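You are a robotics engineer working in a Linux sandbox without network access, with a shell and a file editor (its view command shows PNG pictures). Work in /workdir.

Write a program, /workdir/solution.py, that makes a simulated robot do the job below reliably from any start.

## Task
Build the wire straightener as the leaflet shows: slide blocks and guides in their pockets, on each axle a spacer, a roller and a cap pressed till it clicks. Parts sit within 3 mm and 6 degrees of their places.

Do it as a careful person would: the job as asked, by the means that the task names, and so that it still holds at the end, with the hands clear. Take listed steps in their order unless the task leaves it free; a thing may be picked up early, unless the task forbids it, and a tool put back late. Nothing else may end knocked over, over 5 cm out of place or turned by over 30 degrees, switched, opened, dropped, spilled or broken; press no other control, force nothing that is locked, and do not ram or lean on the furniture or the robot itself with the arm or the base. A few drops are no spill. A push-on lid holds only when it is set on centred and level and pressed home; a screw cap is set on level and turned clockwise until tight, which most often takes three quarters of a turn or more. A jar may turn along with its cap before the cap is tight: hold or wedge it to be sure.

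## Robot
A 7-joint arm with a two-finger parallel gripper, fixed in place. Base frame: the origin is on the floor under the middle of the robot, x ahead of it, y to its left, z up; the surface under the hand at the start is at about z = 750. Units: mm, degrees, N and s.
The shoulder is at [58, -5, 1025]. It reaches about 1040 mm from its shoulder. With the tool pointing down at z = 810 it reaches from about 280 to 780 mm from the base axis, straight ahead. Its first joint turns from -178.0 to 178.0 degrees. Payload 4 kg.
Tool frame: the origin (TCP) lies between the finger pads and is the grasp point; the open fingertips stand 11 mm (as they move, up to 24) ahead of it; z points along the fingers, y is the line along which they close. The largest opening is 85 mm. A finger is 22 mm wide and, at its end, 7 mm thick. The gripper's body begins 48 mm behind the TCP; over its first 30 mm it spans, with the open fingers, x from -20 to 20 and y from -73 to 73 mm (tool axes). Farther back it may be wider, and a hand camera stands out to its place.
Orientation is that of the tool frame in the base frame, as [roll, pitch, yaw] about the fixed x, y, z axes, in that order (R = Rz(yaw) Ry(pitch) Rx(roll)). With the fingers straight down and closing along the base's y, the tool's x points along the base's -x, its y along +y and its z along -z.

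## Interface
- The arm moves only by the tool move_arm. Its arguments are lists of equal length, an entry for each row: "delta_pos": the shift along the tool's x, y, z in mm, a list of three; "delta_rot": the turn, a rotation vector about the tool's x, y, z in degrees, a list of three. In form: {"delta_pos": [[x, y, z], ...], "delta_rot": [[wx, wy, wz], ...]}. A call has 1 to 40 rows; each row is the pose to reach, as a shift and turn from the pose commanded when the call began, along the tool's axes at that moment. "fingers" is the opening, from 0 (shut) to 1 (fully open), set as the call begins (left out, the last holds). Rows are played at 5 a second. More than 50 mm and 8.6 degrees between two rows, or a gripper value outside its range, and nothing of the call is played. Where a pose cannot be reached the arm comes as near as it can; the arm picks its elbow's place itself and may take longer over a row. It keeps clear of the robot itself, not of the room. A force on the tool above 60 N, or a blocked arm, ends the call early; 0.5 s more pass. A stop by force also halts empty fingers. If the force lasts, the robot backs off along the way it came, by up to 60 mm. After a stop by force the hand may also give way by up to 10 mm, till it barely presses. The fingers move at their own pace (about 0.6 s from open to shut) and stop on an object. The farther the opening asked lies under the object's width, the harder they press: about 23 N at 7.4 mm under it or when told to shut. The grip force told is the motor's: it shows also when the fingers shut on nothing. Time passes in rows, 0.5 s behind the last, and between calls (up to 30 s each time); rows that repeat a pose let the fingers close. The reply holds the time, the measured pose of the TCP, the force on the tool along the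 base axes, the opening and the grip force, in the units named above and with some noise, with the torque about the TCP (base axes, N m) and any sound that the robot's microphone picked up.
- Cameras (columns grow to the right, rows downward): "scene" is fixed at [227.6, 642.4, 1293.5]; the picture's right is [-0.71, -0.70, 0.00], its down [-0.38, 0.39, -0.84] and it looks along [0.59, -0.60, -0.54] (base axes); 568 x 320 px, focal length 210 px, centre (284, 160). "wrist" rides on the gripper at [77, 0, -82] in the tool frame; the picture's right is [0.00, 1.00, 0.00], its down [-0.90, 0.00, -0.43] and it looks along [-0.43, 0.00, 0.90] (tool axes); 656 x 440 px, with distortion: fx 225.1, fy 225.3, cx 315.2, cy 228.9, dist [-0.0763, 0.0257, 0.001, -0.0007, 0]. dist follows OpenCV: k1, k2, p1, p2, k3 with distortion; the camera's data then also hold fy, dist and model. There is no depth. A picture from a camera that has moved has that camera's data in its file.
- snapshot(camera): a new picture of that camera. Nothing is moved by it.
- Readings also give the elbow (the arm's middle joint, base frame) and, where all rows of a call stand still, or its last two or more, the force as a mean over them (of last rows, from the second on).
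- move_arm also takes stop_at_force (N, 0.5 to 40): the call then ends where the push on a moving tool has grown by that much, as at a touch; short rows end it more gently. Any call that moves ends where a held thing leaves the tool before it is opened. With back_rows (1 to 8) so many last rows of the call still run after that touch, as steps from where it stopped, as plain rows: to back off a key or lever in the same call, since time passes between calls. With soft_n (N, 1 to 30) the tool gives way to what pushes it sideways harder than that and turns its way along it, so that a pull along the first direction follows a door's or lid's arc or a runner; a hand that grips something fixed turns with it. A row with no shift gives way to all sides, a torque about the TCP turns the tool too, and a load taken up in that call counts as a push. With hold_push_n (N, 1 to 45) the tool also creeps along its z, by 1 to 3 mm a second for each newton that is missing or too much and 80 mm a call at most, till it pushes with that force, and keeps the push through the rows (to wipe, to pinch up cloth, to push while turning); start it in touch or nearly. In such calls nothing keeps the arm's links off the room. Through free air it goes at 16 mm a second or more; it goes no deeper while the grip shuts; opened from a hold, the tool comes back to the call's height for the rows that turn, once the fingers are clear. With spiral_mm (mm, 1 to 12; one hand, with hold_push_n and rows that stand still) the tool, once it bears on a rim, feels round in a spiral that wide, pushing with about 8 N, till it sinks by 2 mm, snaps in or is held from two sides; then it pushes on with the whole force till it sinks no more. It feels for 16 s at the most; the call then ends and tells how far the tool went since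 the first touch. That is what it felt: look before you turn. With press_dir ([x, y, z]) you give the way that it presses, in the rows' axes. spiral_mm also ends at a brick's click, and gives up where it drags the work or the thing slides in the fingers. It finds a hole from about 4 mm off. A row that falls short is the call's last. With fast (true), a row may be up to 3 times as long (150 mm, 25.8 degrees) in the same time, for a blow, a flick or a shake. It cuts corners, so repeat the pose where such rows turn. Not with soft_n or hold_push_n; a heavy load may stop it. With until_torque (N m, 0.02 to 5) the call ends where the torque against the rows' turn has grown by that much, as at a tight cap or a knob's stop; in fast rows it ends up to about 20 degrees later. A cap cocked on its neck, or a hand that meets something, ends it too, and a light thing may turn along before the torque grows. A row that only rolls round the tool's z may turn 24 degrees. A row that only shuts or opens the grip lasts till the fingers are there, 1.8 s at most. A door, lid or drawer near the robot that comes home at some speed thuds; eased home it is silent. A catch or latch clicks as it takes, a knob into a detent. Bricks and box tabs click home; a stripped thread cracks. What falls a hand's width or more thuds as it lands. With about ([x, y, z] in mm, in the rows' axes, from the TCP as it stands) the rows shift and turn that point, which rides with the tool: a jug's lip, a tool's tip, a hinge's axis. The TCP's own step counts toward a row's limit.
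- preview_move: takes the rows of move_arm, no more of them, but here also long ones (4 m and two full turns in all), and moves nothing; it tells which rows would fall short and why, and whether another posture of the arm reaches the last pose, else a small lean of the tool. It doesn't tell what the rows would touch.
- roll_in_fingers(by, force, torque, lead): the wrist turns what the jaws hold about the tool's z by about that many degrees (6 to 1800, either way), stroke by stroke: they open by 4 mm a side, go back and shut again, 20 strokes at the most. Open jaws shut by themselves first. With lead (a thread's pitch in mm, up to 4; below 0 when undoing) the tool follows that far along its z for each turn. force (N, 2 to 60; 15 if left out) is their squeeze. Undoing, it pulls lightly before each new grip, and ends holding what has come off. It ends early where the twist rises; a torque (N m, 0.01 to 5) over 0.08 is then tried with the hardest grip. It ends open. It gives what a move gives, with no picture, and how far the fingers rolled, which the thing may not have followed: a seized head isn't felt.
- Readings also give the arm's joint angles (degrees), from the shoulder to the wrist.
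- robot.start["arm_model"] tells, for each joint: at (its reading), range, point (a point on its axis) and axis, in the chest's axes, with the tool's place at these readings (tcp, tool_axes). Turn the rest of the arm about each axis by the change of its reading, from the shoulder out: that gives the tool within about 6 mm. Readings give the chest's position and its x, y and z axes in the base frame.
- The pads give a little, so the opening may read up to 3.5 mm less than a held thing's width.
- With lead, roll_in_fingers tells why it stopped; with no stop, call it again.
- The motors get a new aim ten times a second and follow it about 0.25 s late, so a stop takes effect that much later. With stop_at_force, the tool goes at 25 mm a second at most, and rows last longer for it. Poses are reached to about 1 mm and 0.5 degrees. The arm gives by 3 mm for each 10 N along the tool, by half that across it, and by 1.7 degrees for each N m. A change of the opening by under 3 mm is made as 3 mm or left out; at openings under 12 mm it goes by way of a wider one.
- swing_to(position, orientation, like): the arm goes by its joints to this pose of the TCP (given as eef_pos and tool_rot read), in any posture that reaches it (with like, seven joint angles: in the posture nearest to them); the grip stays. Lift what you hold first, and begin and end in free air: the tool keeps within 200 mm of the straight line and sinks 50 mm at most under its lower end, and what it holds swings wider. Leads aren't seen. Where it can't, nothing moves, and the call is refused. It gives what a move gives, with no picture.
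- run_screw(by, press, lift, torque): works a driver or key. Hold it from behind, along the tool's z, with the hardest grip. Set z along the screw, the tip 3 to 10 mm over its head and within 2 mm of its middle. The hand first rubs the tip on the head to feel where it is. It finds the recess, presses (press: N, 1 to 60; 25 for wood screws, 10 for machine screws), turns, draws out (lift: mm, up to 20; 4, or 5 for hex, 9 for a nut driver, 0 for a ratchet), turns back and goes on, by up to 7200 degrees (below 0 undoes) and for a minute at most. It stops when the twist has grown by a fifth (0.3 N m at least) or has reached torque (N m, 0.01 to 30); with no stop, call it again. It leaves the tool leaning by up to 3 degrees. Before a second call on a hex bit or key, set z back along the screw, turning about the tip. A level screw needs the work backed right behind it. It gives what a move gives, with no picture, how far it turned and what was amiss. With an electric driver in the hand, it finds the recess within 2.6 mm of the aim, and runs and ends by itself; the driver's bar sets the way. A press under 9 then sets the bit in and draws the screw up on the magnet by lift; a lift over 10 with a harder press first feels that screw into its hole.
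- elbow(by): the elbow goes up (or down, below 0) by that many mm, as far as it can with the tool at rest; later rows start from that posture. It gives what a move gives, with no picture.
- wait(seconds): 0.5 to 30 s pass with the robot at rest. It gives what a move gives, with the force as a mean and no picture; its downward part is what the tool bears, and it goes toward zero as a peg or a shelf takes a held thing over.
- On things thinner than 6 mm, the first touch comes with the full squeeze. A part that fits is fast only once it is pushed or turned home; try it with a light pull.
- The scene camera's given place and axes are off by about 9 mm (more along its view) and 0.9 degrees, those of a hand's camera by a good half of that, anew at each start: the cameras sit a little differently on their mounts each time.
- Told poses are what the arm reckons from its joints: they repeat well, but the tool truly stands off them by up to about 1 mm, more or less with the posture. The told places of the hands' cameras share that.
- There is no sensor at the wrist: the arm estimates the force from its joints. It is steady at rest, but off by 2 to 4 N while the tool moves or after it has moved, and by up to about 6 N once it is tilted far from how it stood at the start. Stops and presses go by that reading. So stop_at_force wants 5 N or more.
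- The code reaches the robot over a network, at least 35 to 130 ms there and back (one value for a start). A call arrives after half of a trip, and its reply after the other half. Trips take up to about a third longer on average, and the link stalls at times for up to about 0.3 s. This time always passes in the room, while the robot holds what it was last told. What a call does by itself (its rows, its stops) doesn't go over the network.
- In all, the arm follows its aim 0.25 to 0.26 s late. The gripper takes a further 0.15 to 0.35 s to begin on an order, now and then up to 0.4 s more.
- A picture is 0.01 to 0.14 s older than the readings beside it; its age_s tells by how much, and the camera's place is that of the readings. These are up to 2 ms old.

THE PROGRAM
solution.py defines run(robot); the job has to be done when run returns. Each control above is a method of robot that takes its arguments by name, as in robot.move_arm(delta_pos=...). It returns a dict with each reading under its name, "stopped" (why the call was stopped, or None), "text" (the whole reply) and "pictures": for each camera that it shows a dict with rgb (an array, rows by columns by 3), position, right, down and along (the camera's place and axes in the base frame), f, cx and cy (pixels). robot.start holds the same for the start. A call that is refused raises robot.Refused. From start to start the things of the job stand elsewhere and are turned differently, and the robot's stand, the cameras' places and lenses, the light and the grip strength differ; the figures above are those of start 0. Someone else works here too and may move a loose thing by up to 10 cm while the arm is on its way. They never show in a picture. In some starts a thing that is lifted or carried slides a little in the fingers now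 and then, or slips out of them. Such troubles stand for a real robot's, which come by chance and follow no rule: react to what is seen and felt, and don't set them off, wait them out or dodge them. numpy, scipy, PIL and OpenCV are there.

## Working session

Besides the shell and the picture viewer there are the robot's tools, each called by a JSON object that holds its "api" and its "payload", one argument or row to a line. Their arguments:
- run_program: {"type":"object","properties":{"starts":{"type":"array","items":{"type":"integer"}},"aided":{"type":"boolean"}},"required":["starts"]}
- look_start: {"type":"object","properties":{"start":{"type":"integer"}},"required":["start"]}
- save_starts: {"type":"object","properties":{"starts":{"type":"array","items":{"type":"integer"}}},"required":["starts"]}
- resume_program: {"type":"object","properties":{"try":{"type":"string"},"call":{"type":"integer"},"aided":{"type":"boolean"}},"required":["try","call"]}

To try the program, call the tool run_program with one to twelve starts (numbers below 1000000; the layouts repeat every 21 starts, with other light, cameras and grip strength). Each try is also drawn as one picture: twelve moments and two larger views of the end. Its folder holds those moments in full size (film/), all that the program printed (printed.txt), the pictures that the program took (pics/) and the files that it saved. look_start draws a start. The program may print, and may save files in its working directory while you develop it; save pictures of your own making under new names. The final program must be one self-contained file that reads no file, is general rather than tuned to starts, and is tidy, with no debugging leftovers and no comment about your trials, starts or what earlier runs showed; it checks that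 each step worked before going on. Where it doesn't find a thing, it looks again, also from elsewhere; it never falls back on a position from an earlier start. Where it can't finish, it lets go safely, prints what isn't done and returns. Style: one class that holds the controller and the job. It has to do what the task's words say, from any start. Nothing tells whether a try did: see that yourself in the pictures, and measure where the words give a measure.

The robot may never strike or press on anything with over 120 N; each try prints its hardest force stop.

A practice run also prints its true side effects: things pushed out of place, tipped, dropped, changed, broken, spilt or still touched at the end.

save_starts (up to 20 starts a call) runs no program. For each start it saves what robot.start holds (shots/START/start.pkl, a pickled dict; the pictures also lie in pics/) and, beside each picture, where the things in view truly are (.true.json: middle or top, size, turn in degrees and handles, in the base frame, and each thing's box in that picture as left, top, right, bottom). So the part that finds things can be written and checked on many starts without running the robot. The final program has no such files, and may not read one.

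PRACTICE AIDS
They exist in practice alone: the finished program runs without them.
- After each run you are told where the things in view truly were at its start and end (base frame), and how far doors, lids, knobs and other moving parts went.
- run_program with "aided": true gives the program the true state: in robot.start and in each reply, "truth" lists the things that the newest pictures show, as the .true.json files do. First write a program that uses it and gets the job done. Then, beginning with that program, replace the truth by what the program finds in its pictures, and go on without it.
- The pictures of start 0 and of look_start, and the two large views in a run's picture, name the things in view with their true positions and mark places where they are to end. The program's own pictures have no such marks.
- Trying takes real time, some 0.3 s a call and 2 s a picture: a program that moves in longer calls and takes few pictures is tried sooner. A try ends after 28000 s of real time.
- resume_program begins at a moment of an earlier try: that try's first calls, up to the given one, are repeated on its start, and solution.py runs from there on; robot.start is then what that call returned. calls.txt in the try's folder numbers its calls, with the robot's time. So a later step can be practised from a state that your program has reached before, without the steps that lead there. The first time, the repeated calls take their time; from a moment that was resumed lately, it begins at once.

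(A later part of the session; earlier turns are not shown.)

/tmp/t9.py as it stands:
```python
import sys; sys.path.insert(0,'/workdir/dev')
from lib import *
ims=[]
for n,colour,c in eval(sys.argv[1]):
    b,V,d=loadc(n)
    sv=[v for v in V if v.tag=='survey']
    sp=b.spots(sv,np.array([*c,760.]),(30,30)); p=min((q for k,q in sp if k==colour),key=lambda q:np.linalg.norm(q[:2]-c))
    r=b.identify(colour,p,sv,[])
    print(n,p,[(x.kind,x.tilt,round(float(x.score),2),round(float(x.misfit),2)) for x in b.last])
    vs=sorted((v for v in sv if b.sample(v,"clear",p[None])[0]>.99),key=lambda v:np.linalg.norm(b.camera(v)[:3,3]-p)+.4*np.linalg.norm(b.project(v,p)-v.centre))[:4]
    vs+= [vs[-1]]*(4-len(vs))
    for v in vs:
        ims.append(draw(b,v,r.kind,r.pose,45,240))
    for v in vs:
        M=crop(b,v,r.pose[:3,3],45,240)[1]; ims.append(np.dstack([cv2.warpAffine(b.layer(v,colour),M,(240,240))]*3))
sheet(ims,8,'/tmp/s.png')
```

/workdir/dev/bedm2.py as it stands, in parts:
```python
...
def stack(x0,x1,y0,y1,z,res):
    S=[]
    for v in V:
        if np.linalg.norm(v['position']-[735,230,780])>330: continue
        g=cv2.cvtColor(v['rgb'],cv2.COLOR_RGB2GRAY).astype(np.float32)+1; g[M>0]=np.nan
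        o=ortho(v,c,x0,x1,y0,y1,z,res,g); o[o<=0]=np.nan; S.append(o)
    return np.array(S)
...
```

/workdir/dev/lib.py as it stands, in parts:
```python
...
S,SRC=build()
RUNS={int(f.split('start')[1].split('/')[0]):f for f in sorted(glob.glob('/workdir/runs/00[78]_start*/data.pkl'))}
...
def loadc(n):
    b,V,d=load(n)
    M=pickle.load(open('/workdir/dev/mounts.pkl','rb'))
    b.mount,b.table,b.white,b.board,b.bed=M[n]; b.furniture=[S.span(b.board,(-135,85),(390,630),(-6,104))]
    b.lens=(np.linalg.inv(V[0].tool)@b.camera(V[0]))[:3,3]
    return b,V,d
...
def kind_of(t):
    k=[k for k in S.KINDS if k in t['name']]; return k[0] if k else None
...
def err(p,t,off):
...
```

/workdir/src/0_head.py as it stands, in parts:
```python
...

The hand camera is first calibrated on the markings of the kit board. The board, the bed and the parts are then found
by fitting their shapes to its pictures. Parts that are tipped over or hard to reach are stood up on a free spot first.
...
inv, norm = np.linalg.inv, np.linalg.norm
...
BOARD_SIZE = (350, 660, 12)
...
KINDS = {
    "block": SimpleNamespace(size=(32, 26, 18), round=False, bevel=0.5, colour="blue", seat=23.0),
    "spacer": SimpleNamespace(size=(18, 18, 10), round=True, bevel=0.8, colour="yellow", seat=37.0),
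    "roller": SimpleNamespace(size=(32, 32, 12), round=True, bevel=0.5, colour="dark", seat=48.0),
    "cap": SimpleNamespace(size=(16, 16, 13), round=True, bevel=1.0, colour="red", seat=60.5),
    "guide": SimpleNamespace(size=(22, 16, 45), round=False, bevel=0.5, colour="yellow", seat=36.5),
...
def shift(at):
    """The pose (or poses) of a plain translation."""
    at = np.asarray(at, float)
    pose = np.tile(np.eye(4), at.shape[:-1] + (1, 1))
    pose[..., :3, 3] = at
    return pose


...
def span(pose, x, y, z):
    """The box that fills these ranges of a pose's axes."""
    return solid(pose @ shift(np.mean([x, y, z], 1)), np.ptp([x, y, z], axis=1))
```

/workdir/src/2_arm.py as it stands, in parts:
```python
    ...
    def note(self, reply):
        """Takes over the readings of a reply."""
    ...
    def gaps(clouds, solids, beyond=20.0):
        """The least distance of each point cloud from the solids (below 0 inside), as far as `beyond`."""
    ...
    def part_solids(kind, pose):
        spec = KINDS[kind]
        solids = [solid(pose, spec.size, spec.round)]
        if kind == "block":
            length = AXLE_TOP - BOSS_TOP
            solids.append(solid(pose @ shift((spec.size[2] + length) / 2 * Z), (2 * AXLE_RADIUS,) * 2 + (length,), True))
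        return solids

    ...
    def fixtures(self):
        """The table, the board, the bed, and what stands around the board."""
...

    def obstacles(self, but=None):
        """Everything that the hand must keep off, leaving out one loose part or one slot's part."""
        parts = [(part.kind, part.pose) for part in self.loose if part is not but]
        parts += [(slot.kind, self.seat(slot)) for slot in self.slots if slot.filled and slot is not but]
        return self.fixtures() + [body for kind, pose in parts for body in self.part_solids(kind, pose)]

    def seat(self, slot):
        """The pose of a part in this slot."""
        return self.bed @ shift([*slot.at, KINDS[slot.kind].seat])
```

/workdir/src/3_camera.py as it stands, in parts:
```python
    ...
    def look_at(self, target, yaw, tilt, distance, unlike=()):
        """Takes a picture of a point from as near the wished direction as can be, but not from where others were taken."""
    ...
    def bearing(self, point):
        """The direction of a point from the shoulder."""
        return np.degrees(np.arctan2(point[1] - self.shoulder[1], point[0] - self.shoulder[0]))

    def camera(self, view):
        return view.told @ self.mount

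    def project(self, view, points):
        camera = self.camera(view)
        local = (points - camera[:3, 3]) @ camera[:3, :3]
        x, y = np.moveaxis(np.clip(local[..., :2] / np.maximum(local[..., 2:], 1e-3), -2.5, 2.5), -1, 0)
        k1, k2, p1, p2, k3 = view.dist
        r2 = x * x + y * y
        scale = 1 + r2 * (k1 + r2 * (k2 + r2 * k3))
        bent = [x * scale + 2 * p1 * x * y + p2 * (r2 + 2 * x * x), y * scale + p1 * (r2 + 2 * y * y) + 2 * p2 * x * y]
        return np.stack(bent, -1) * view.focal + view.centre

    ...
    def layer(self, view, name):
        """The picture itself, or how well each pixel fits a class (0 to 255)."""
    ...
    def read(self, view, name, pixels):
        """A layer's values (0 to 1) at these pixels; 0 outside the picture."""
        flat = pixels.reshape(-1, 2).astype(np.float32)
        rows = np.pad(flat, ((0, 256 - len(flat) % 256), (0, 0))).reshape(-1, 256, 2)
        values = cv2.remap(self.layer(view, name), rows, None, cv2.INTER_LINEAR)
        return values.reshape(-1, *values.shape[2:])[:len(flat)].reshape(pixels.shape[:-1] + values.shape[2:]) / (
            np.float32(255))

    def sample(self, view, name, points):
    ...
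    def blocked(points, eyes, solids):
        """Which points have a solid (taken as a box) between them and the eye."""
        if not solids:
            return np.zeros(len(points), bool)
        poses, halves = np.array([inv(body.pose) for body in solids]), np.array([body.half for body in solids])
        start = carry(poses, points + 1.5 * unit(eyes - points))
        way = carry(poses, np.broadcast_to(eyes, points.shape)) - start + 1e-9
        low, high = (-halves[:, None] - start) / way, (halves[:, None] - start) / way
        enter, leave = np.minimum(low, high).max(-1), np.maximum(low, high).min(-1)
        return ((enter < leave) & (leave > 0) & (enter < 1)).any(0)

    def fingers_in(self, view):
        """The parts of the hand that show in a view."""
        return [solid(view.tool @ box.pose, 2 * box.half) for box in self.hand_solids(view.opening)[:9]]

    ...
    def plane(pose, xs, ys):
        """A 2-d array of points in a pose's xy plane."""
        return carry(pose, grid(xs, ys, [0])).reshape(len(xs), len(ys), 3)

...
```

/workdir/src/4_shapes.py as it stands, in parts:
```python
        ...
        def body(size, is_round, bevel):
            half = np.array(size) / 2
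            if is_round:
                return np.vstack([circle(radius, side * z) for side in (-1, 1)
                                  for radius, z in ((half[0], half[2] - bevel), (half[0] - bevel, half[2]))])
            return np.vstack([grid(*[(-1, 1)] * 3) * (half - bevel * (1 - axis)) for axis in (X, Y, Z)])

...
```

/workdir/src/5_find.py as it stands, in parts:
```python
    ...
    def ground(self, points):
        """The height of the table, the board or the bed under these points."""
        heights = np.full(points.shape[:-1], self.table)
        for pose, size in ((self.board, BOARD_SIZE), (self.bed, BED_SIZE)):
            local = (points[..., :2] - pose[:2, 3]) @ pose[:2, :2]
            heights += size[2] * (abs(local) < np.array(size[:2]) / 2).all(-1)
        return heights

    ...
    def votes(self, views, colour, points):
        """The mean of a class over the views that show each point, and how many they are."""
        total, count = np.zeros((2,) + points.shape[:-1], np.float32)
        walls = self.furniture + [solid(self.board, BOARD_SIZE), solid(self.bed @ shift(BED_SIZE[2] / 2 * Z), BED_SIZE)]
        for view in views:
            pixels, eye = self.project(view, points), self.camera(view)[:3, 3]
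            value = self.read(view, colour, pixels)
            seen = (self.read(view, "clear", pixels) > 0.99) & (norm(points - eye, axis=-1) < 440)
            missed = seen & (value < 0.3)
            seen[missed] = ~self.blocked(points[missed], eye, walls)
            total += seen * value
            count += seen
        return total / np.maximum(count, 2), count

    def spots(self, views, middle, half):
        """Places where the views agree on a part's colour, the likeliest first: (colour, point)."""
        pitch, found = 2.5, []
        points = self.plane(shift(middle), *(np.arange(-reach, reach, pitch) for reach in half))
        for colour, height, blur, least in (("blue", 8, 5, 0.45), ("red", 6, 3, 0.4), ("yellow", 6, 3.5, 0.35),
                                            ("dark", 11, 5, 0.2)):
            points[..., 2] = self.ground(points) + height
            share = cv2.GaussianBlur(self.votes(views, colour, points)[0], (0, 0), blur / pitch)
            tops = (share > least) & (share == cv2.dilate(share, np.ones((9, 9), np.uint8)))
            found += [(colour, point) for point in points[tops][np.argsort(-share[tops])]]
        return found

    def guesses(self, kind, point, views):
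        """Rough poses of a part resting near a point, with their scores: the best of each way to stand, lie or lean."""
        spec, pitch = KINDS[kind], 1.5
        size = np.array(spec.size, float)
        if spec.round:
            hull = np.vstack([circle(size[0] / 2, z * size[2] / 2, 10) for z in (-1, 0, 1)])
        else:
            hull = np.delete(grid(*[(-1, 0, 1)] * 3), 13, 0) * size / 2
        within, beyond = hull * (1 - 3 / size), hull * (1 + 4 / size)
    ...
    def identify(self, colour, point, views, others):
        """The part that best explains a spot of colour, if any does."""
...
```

View /tmp/s.png

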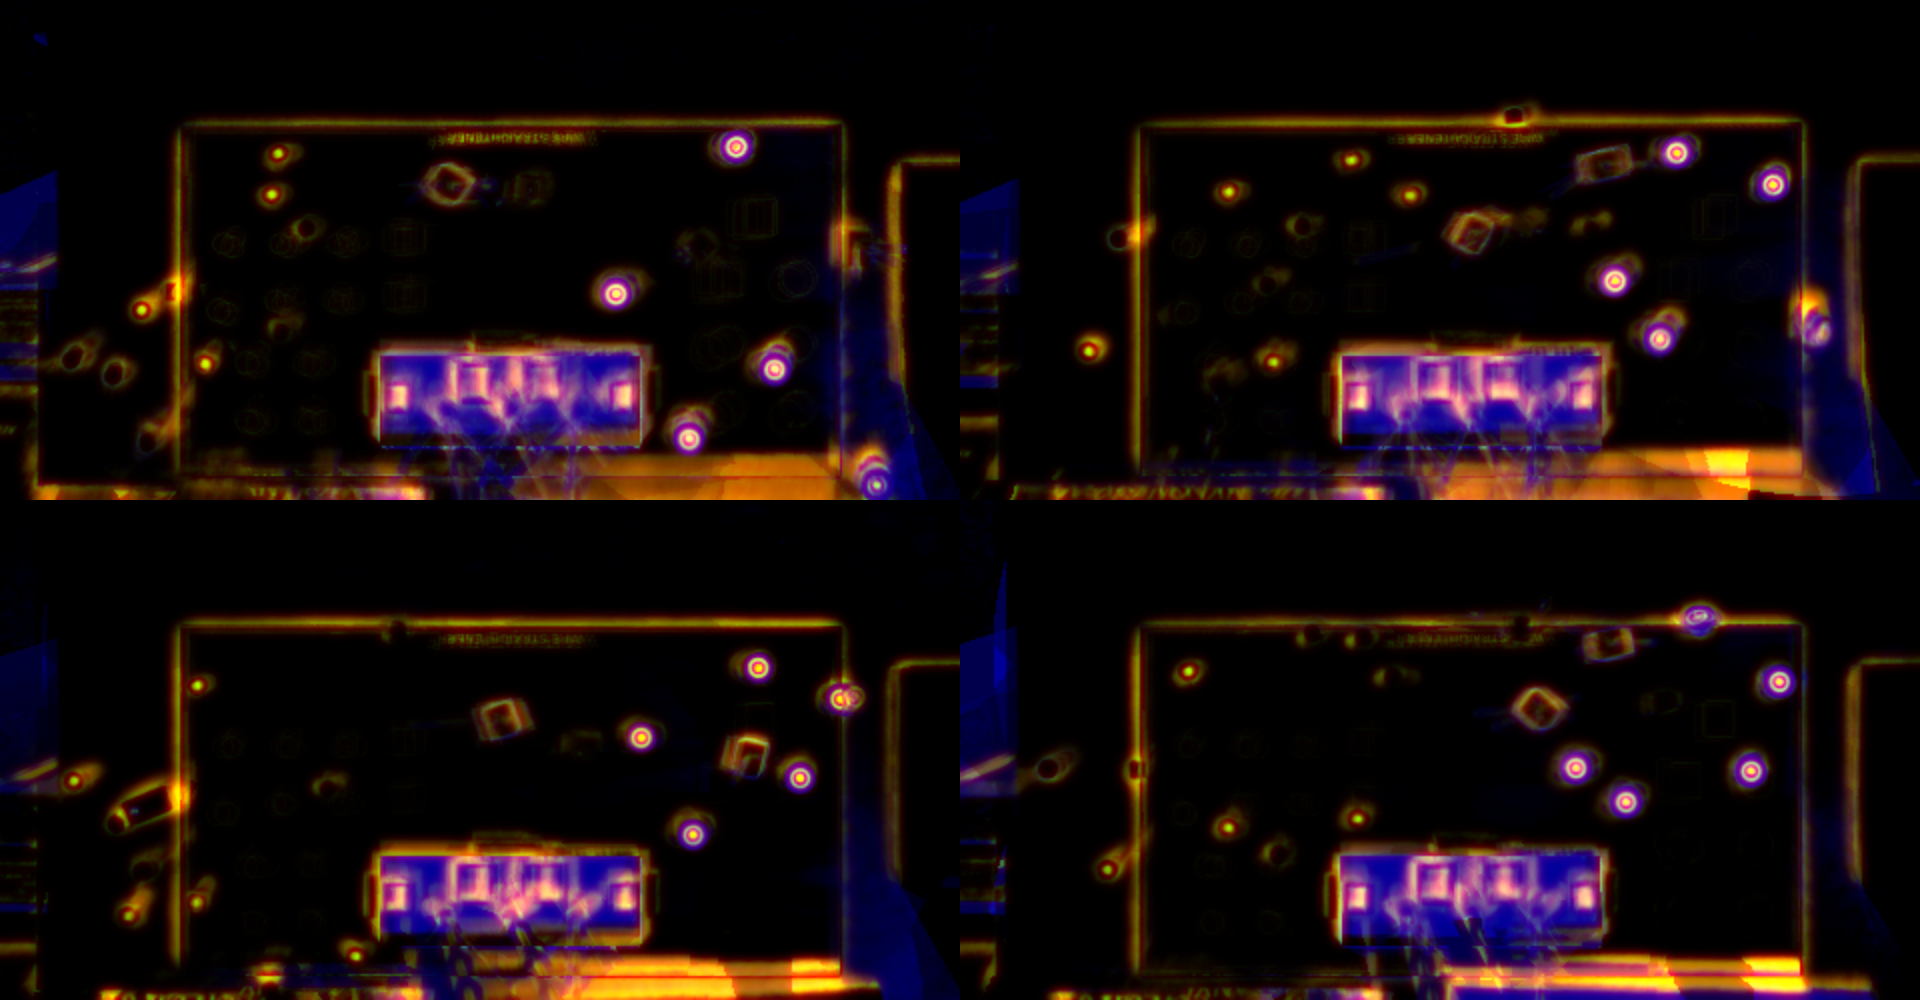

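```bash
cd /workdir && python3 - <<'E'
s=open('/workdir/src/3_camera.py').read()
a=s.index('        poses, halves = np.array([inv'); b=s.index('    def fingers_in')
s=s[:a]+'''        poses, halves = np.array([body.pose for body in solids]), np.array([body.half for body in solids])[..., None]
        axes = np.swapaxes(poses[:, :3, :3], 1, 2)
        start = axes @ points.T - axes @ poses[:, :3, 3:]
        way = axes @ (eyes - points).T + 1e-9
        middle, spread = -start / way, halves / abs(way)
        enter, leave = (middle - spread).max(1), (middle + spread).min(1)
        return ((enter < leave) & (leave > 0.01) & (enter < 1)).any(0)

'''+s[b:]
s=s.replace('''        local = (points - camera[:3, 3]) @ camera[:3, :3]
        x, y = np.moveaxis(np.clip(local[..., :2] / np.maximum(local[..., 2:], 1e-3), -2.5, 2.5), -1, 0)
''','''        local = (camera[:3, :3].T @ (points - camera[:3, 3]).reshape(-1, 3).T).astype(np.float32)
        x, y = np.clip(local[:2] / np.maximum(local[2], 1e-3), -2.5, 2.5)
''')
s=s.replace("return np.stack(bent, -1) * view.focal + view.centre","return (np.transpose(bent) * view.focal + view.centre).reshape(np.shape(points)[:-1] + (2,))")
s=s.replace("k1, k2, p1, p2, k3 = view.dist\n","k1, k2, p1, p2, k3 = view.dist.tolist()\n")
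s=s.replace('''        flat = pixels.reshape(-1, 2).astype(np.float32)
        rows = np.pad(flat, ((0, 256 - len(flat) % 256), (0, 0))).reshape(-1, 256, 2)
        values = cv2.remap(self.layer(view, name), rows, None, cv2.INTER_LINEAR)
        return values.reshape(-1, *values.shape[2:])[:len(flat)].reshape(pixels.shape[:-1] + values.shape[2:]) / (
            np.float32(255))
''','''        count = pixels.size // 2
        rows = np.zeros((count // 64 + 1, 64, 2), np.float32)
        rows.reshape(-1, 2)[:count] = pixels.reshape(-1, 2)
        values = cv2.remap(self.layer(view, name), rows, None, cv2.INTER_LINEAR) / np.float32(255)
        return values.reshape(-1, *values.shape[2:])[:count].reshape(pixels.shape[:-1] + values.shape[2:])
''')
open('/workdir/src/3_camera.py','w').write(s)
s=open('/workdir/src/5_find.py').read()
a=s.index('    def spots('); b=s.index('    def guesses(')
s=s[:a]+'''    def spots(self, views, colour, middle, half):
        """Places where the views agree on a colour, the likeliest first."""
        pitch = 2.5
        points = self.plane(shift(middle), *(np.arange(-reach, reach, pitch) for reach in half))
        points[..., 2] = self.ground(points) + (11 if colour == "dark" else 6)

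        def share(name, blur):
            return cv2.GaussianBlur(self.votes(views, name, points)[0], (0, 0), blur / pitch)

        scores = np.sqrt(share("grey", 7) * share("dark", 7)) * 1.4 if colour == "dark" else share(colour, 3.5)
        tops = (scores > 0.35) & (scores == cv2.dilate(scores, np.ones((9, 9), np.uint8)))
        return points[tops][np.argsort(-scores[tops])]

'''+s[b:]
s=s.replace('''            seen = (self.read(view, "clear", pixels) > 0.99) & (norm(points - eye, axis=-1) < 440)
''','''            seen = (self.read(view, "clear", pixels) > 0.99) & ((points - eye) ** 2 @ np.ones(3) < 440 ** 2)
''')
s+='''
    def needed(self, kind):
        return sum(slot.kind == kind and not slot.filled for slot in self.slots)

    def scan(self, views, middle, half):
        """Brings the list of loose parts up to date within a rectangle around a point."""
        def shown(point):
            return (abs(point - middle)[:2] < np.subtract(half, 8)).all() and self.votes(views, "dark", point[None])[1] > 1

        unseen = [part for part in self.loose if not shown(part.pose[:3, 3])]
        self.loose = list(unseen)
        for colour in ("blue", "yellow", "red", "dark"):
            kinds = [kind for kind, spec in KINDS.items() if spec.colour == colour]
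            points = self.spots(views, colour, middle, half)
            on_bed = self.ground(points) > self.table + BOARD_SIZE[2] + 1
            for point, raised in sorted(zip(points, on_bed), key=lambda spot: spot[1]):
                enough = all(sum(part.kind == kind for part in self.loose) >= self.needed(kind) for kind in kinds)
                bodies = self.part_bodies()
                if (raised and enough) or self.gaps(point[None, None], bodies)[0] < 3:
                    continue
                part = self.identify(colour, point, views, bodies)
                if part and part.misfit < (0.5 if raised else 0.68) and self.gaps(part.pose[None, :1, 3:].T[None, 0, :3].T if 0 else part.pose[None, None, :3, 3], bodies)[0] > 3:
                    self.loose.append(part)
'''
s=s.replace("part.pose[None, :1, 3:].T[None, 0, :3].T if 0 else ","")
open('/workdir/src/5_find.py','w').write(s)
s=open('/workdir/src/2_arm.py').read()
s=s.replace('''    def obstacles(self, but=None):
        """Everything that the hand must keep off, leaving out one loose part or one slot's part."""
        parts = [(part.kind, part.pose) for part in self.loose if part is not but]
        parts += [(slot.kind, self.seat(slot)) for slot in self.slots if slot.filled and slot is not but]
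        return self.fixtures() + [body for kind, pose in parts for body in self.part_solids(kind, pose)]
''','''    def part_bodies(self, but=None):
        """The loose and the fitted parts, leaving out one loose part or one slot's part."""
        parts = [(part.kind, part.pose) for part in self.loose if part is not but]
        parts += [(slot.kind, self.seat(slot)) for slot in self.slots if slot.filled and slot is not but]
        return [body for kind, pose in parts for body in self.part_solids(kind, pose)]

    def obstacles(self, but=None):
        return self.fixtures() + self.part_bodies(but)
''')
open('/workdir/src/2_arm.py','w').write(s)
E
cat > /tmp/t8.py <<'E'
import sys; sys.path.insert(0,'/workdir/dev')
from lib import *
import time
G={}
for n in ([int(a) for a in sys.argv[1:]] or sorted(RUNS)):
    b,V,d=loadc(n)
    sv=[v for v in V if v.tag=='survey']
    B=[t for t in d['truth'] if 'kit board' in t['name']][0]['centre']; off=b.board[:3,3]-B+[0,0,3]
    T=[t for t in d['truth'] if kind_of(t)]
    t0=time.time(); b.scan(sv,b.board[:3,3]+[-50,-30,0],(250,480)); t1=time.time()
    def report(parts,lim,pre):
        hit=set()
        for r in parts:
            dist,i=min((np.linalg.norm(err(r,t,off)[0]),i) for i,t in enumerate(T) if kind_of(t)==r.kind); e=err(r,T[i],off)
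            if dist<12: hit.add(i)
            if dist>lim or abs(e[1])>lim*2.5 or abs(e[2])>lim*1.6: print(f"   {pre} {r.kind} {r.pose[:3,3].round()} t{T[i]['tilt']} e{e[0].round(1)} {e[1]:.0f} {e[2]:.0f} m{r.misfit:.2f} f{r.tilt} s{r.score:.2f}")
            elif pre=='close': G.setdefault(r.kind,[]).append((r.misfit,dist,abs(e[1]),abs(e[2])))
        return hit
    hit=report(b.loose,6,'survey')
    print(n,len(b.loose),'found',f'{t1-t0:.1f}s','MISSED',[(kind_of(t),t['centre'],t['tilt']) for i,t in enumerate(T) if i not in hit])
    groups={}
    for v in V:
        if v.tag[0]=='close': groups.setdefault(v.tag,[]).append(v)
    for tag,vs in groups.items():
        c=np.array(tag[2]); b.scan(vs[:3],c,(50,50))
        near=[p for p in b.loose if np.linalg.norm(p.pose[:3,3]-c)<22]
        if not near: print('   lost',tag[1],c,len(vs))
        report(near,2,'close')
    print('   ',len(b.loose),f'{(time.time()-t1)/len(groups):.1f}s each')
for k,g in G.items(): print(k,len(g),np.percentile(g,[50,90,100],axis=0).T.round(2).tolist())
E
export OMP_NUM_THREADS=1 OPENBLAS_NUM_THREADS=1; (python3 /tmp/t8.py 1 2 3 5 6 7 8 > /tmp/a.txt &  python3 /tmp/t8.py 10 11 12 13 14 15 17 > /tmp/b.txt; wait); cat /tmp/a.txt /tmp/b.txt
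```

```text
1 19 found 3.8s MISSED []
    19 0.3s each
2 19 found 3.2s MISSED []
   close guide [ 591. -158.  765.] t90 e[0.5 3.2 3. ] -0 0 m0.38 f70 s0.50
    19 0.2s each
   survey roller [814. -91. 767.] t0 e[ 205.9 -244.    -2.5] 52 0 m0.65 f48 s0.17
3 20 found 4.1s MISSED []
    19 0.2s each
5 19 found 4.2s MISSED []
    19 0.2s each
6 19 found 3.8s MISSED []
   close roller [716. 578. 756.] t25 e[ 3.9  2.8 -5.9] -25 0 m0.67 f0 s0.19
    19 0.1s each
   survey guide [ 691. -268.  773.] t0 e[ 0.7 -1.7  0.3] 0 -77 m0.40 f0 s0.36
   survey spacer [ 729. -258.  760.] t90 e[-0.8  1.5 -0.2] -47 0 m0.35 f48 s0.48
   survey spacer [ 699. -284.  779.] t90 e[-31.  -24.2  19.1] -21 0 m0.61 f48 s0.21
7 20 found 3.7s MISSED []
   close spacer [818. -25. 760.] t48 e[-0.9  0.6 -0.4] 8 0 m0.16 f70 s0.47
   close spacer [ 729. -259.  758.] t90 e[-0.4  0.2 -1.6] -32 0 m0.23 f48 s0.65
    19 0.4s each
8 19 found 3.4s MISSED [('block', [640.0, 222.0, 786.0], 0)]
   close roller [556. 420. 759.] t36 e[ 1.9  1.9 -5.2] 11 0 m0.49 f28 s0.38
   lost blue slide block [677. 298. 786.] 3
    18 0.1s each
roller 8 [[0.25, 0.33, 0.4], [0.28, 0.73, 0.74], [0.03, 0.03, 0.04], [0.0, 0.0, 0.0]]
spacer 5 [[0.14, 0.17, 0.18], [0.37, 0.72, 0.76], [0.0, 0.01, 0.01], [0.0, 0.0, 0.0]]
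cap 10 [[0.06, 0.12, 0.17], [0.56, 0.97, 1.0], [0.01, 0.01, 0.02], [0.0, 0.0, 0.0]]
guide 2 [[0.15, 0.18, 0.18], [0.96, 1.39, 1.49], [0.1, 0.12, 0.13], [0.1, 0.16, 0.18]]
block 2 [[0.18, 0.19, 0.19], [0.81, 0.99, 1.04], [0.01, 0.02, 0.02], [0.13, 0.23, 0.25]]
10 19 found 3.4s MISSED []
    19 0.2s each
11 19 found 4.0s MISSED []
    19 0.2s each
   survey spacer [ 742. -195.  758.] t0 e[104.1 -32.7  -9.7] 24 0 m0.55 f28 s0.16
12 20 found 4.6s MISSED []
   close roller [518. 467. 761.] t32 e[ 0.9 -1.8 -2.8] 11 0 m0.43 f48 s0.40
   close spacer [ 638. -163.  767.] t0 e[-0.1 -0.8 -1.3] 68 0 m0.21 f48 s0.60
    20 0.2s each
   survey roller [799. 579. 774.] t0 e[ 85.3 103.    6. ] 24 0 m0.57 f70 s0.17
13 20 found 3.7s MISSED []
   close roller [667. 621. 760.] t34 e[ 1.1  1.7 -2.4] 7 0 m0.51 f28 s0.20
    20 0.2s each
14 19 found 3.5s MISSED []
    19 0.2s each
15 19 found 3.4s MISSED []
    19 0.1s each
17 19 found 3.2s MISSED []
    19 0.2s each
block 5 [[0.2, 0.26, 0.29], [0.64, 1.68, 1.78], [0.05, 1.6, 2.18], [0.0, 0.53, 0.62]]
roller 10 [[0.23, 0.34, 0.44], [0.4, 0.94, 1.2], [0.04, 1.24, 2.02], [0.0, 0.0, 0.0]]
cap 7 [[0.05, 0.08, 0.1], [0.8, 0.96, 1.08], [0.01, 0.01, 0.02], [0.0, 0.0, 0.0]]
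spacer 5 [[0.13, 0.14, 0.15], [0.16, 0.25, 0.25], [0.01, 0.01, 0.01], [0.0, 0.0, 0.0]]
guide 2 [[0.09, 0.1, 0.11], [0.66, 0.74, 0.77], [0.06, 0.07, 0.08], [0.09, 0.15, 0.17]]
```

```bash
cd /workdir
cp /tmp/t8.py dev/t_scan.py; cp /tmp/t9.py dev/t_show.py; grep -h -i -B1 -A1 "refus" runs/008_start*/calls.txt | cut -c1-330 | head -20; grep -h fail runs/00[78]*/printed.txt | head -20; sed -n 1,8p runs/008_start3/calls.txt | cut -c1-300
```

```text
fail [775. 448. 763.] there is no place to look from
fail [581. 447. 768.] there is no place to look from
fail [581. 447. 768.] there is no place to look from
fail [708. 334. 768.] there is no place to look from
fail [708. 334. 768.] there is no place to look from
fail [476.  -2. 767.] there is no place to look from
fail [476.  -2. 767.] there is no place to look from
fail [819. -26. 759.] there is no place to look from
fail [553. 418. 764.] there is no place to look from
1 2.5 s swing_to
2 2.6 s snapshot
3 5.3 s swing_to
4 5.4 s snapshot
5 21.4 s swing_to
6 21.5 s snapshot
7 23.5 s swing_to
8 23.6 s snapshot
```

```bash
cd /workdir && cat >> dev/lib.py <<'E'
class Fake:
    """kinematic stand-in: swing_to/move_arm go exactly where asked"""
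    class Refused(Exception): pass
    def __init__(s,start): s.start=start; s.log=[]; s.r={k:start[k] for k in ('eef_pos','tool_rot','joint angles','grip_width','wrist_force')}; s.r['stopped']=None
    def swing_to(s,position,orientation,like):
        s.log.append(np.abs(np.array(like)-s.r['joint angles']).max()); s.r.update({'eef_pos':position,'tool_rot':orientation,'joint angles':like}); return s.r
E
cat > /tmp/t11.py <<'E'
import sys; sys.path.insert(0,'/workdir/dev')
from lib import *
for n in (3,5,7,8,15):
    b,V,d=loadc(n); b.robot=Fake(d['start']); b.note(d['start']); b.look=lambda: SimpleNamespace(told=b.tool@S.shift(b.lens))
    b.furniture=[S.span(b.board,(205,600),(-900,900),(0,600)),S.span(b.board,(-160,110),(370,640),(0,110))]
    parts=[t for t in d['truth'] if kind_of(t)]
    b.loose=[SimpleNamespace(kind=kind_of(t),pose=S.shift(t['centre'])) for t in parts]
    f=0
    for t in parts:
        p=np.array(t['centre']); U=[]
        for yaw,tilt in [(-15,-15),(-70,20),(-10,25)]:
            try: U.append(b.look_at(p,b.bearing(p)+yaw,tilt,180,U))
            except RuntimeError as e: f+=1; print(n,'fail',p,b.tool[:3,3].round(),b.joints.round())
    print(n,f,len(b.robot.log))
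E
OMP_NUM_THREADS=1 python3 /tmp/t11.py; grep -c . runs/008_start3/calls.txt; sed -n 50,75p runs/008_start3/calls.txt | tr '\n' ';'
```

```text
3 fail [470. 301. 786.] [755. 356. 863.] [ 29.  62.  34.  64.  95. -58.  97.]
3 fail [470. 301. 786.] [755. 356. 863.] [ 29.  62.  34.  64.  95. -58.  97.]
3 2 67
5 fail [702. 396. 786.] [752. 383. 874.] [ 31.  63.  34.  50. 114. -61.  76.]
5 fail [702. 396. 786.] [752. 383. 874.] [ 31.  63.  34.  50. 114. -61.  76.]
5 fail [602. 140. 784.] [646. 147. 863.] [ 23.  65.  33.  37. 153. -97.  11.]
5 3 58
7 0 65
8 fail [ 533. -227.  767.] [756. 366. 850.] [ 29.  64.  34.  62.  94. -58.  98.]
8 fail [ 533. -227.  767.] [756. 366. 850.] [ 29.  64.  34.  62.  94. -58.  98.]
8 fail [ 533. -227.  767.] [756. 366. 850.] [ 29.  64.  34.  62.  94. -58.  98.]
8 fail [522. 171. 768.] [756. 366. 850.] [ 29.  64.  34.  62.  94. -58.  98.]
8 fail [522. 171. 768.] [756. 366. 850.] [ 29.  64.  34.  62.  94. -58.  98.]
8 5 67
15 fail [ 465. -231.  755.] [746. 357. 883.] [ 22.  58.  18.  62. 110. -53.  95.]
15 fail [ 465. -231.  755.] [746. 357. 883.] [ 22.  58.  18.  62. 110. -53.  95.]
15 2 65
43
```

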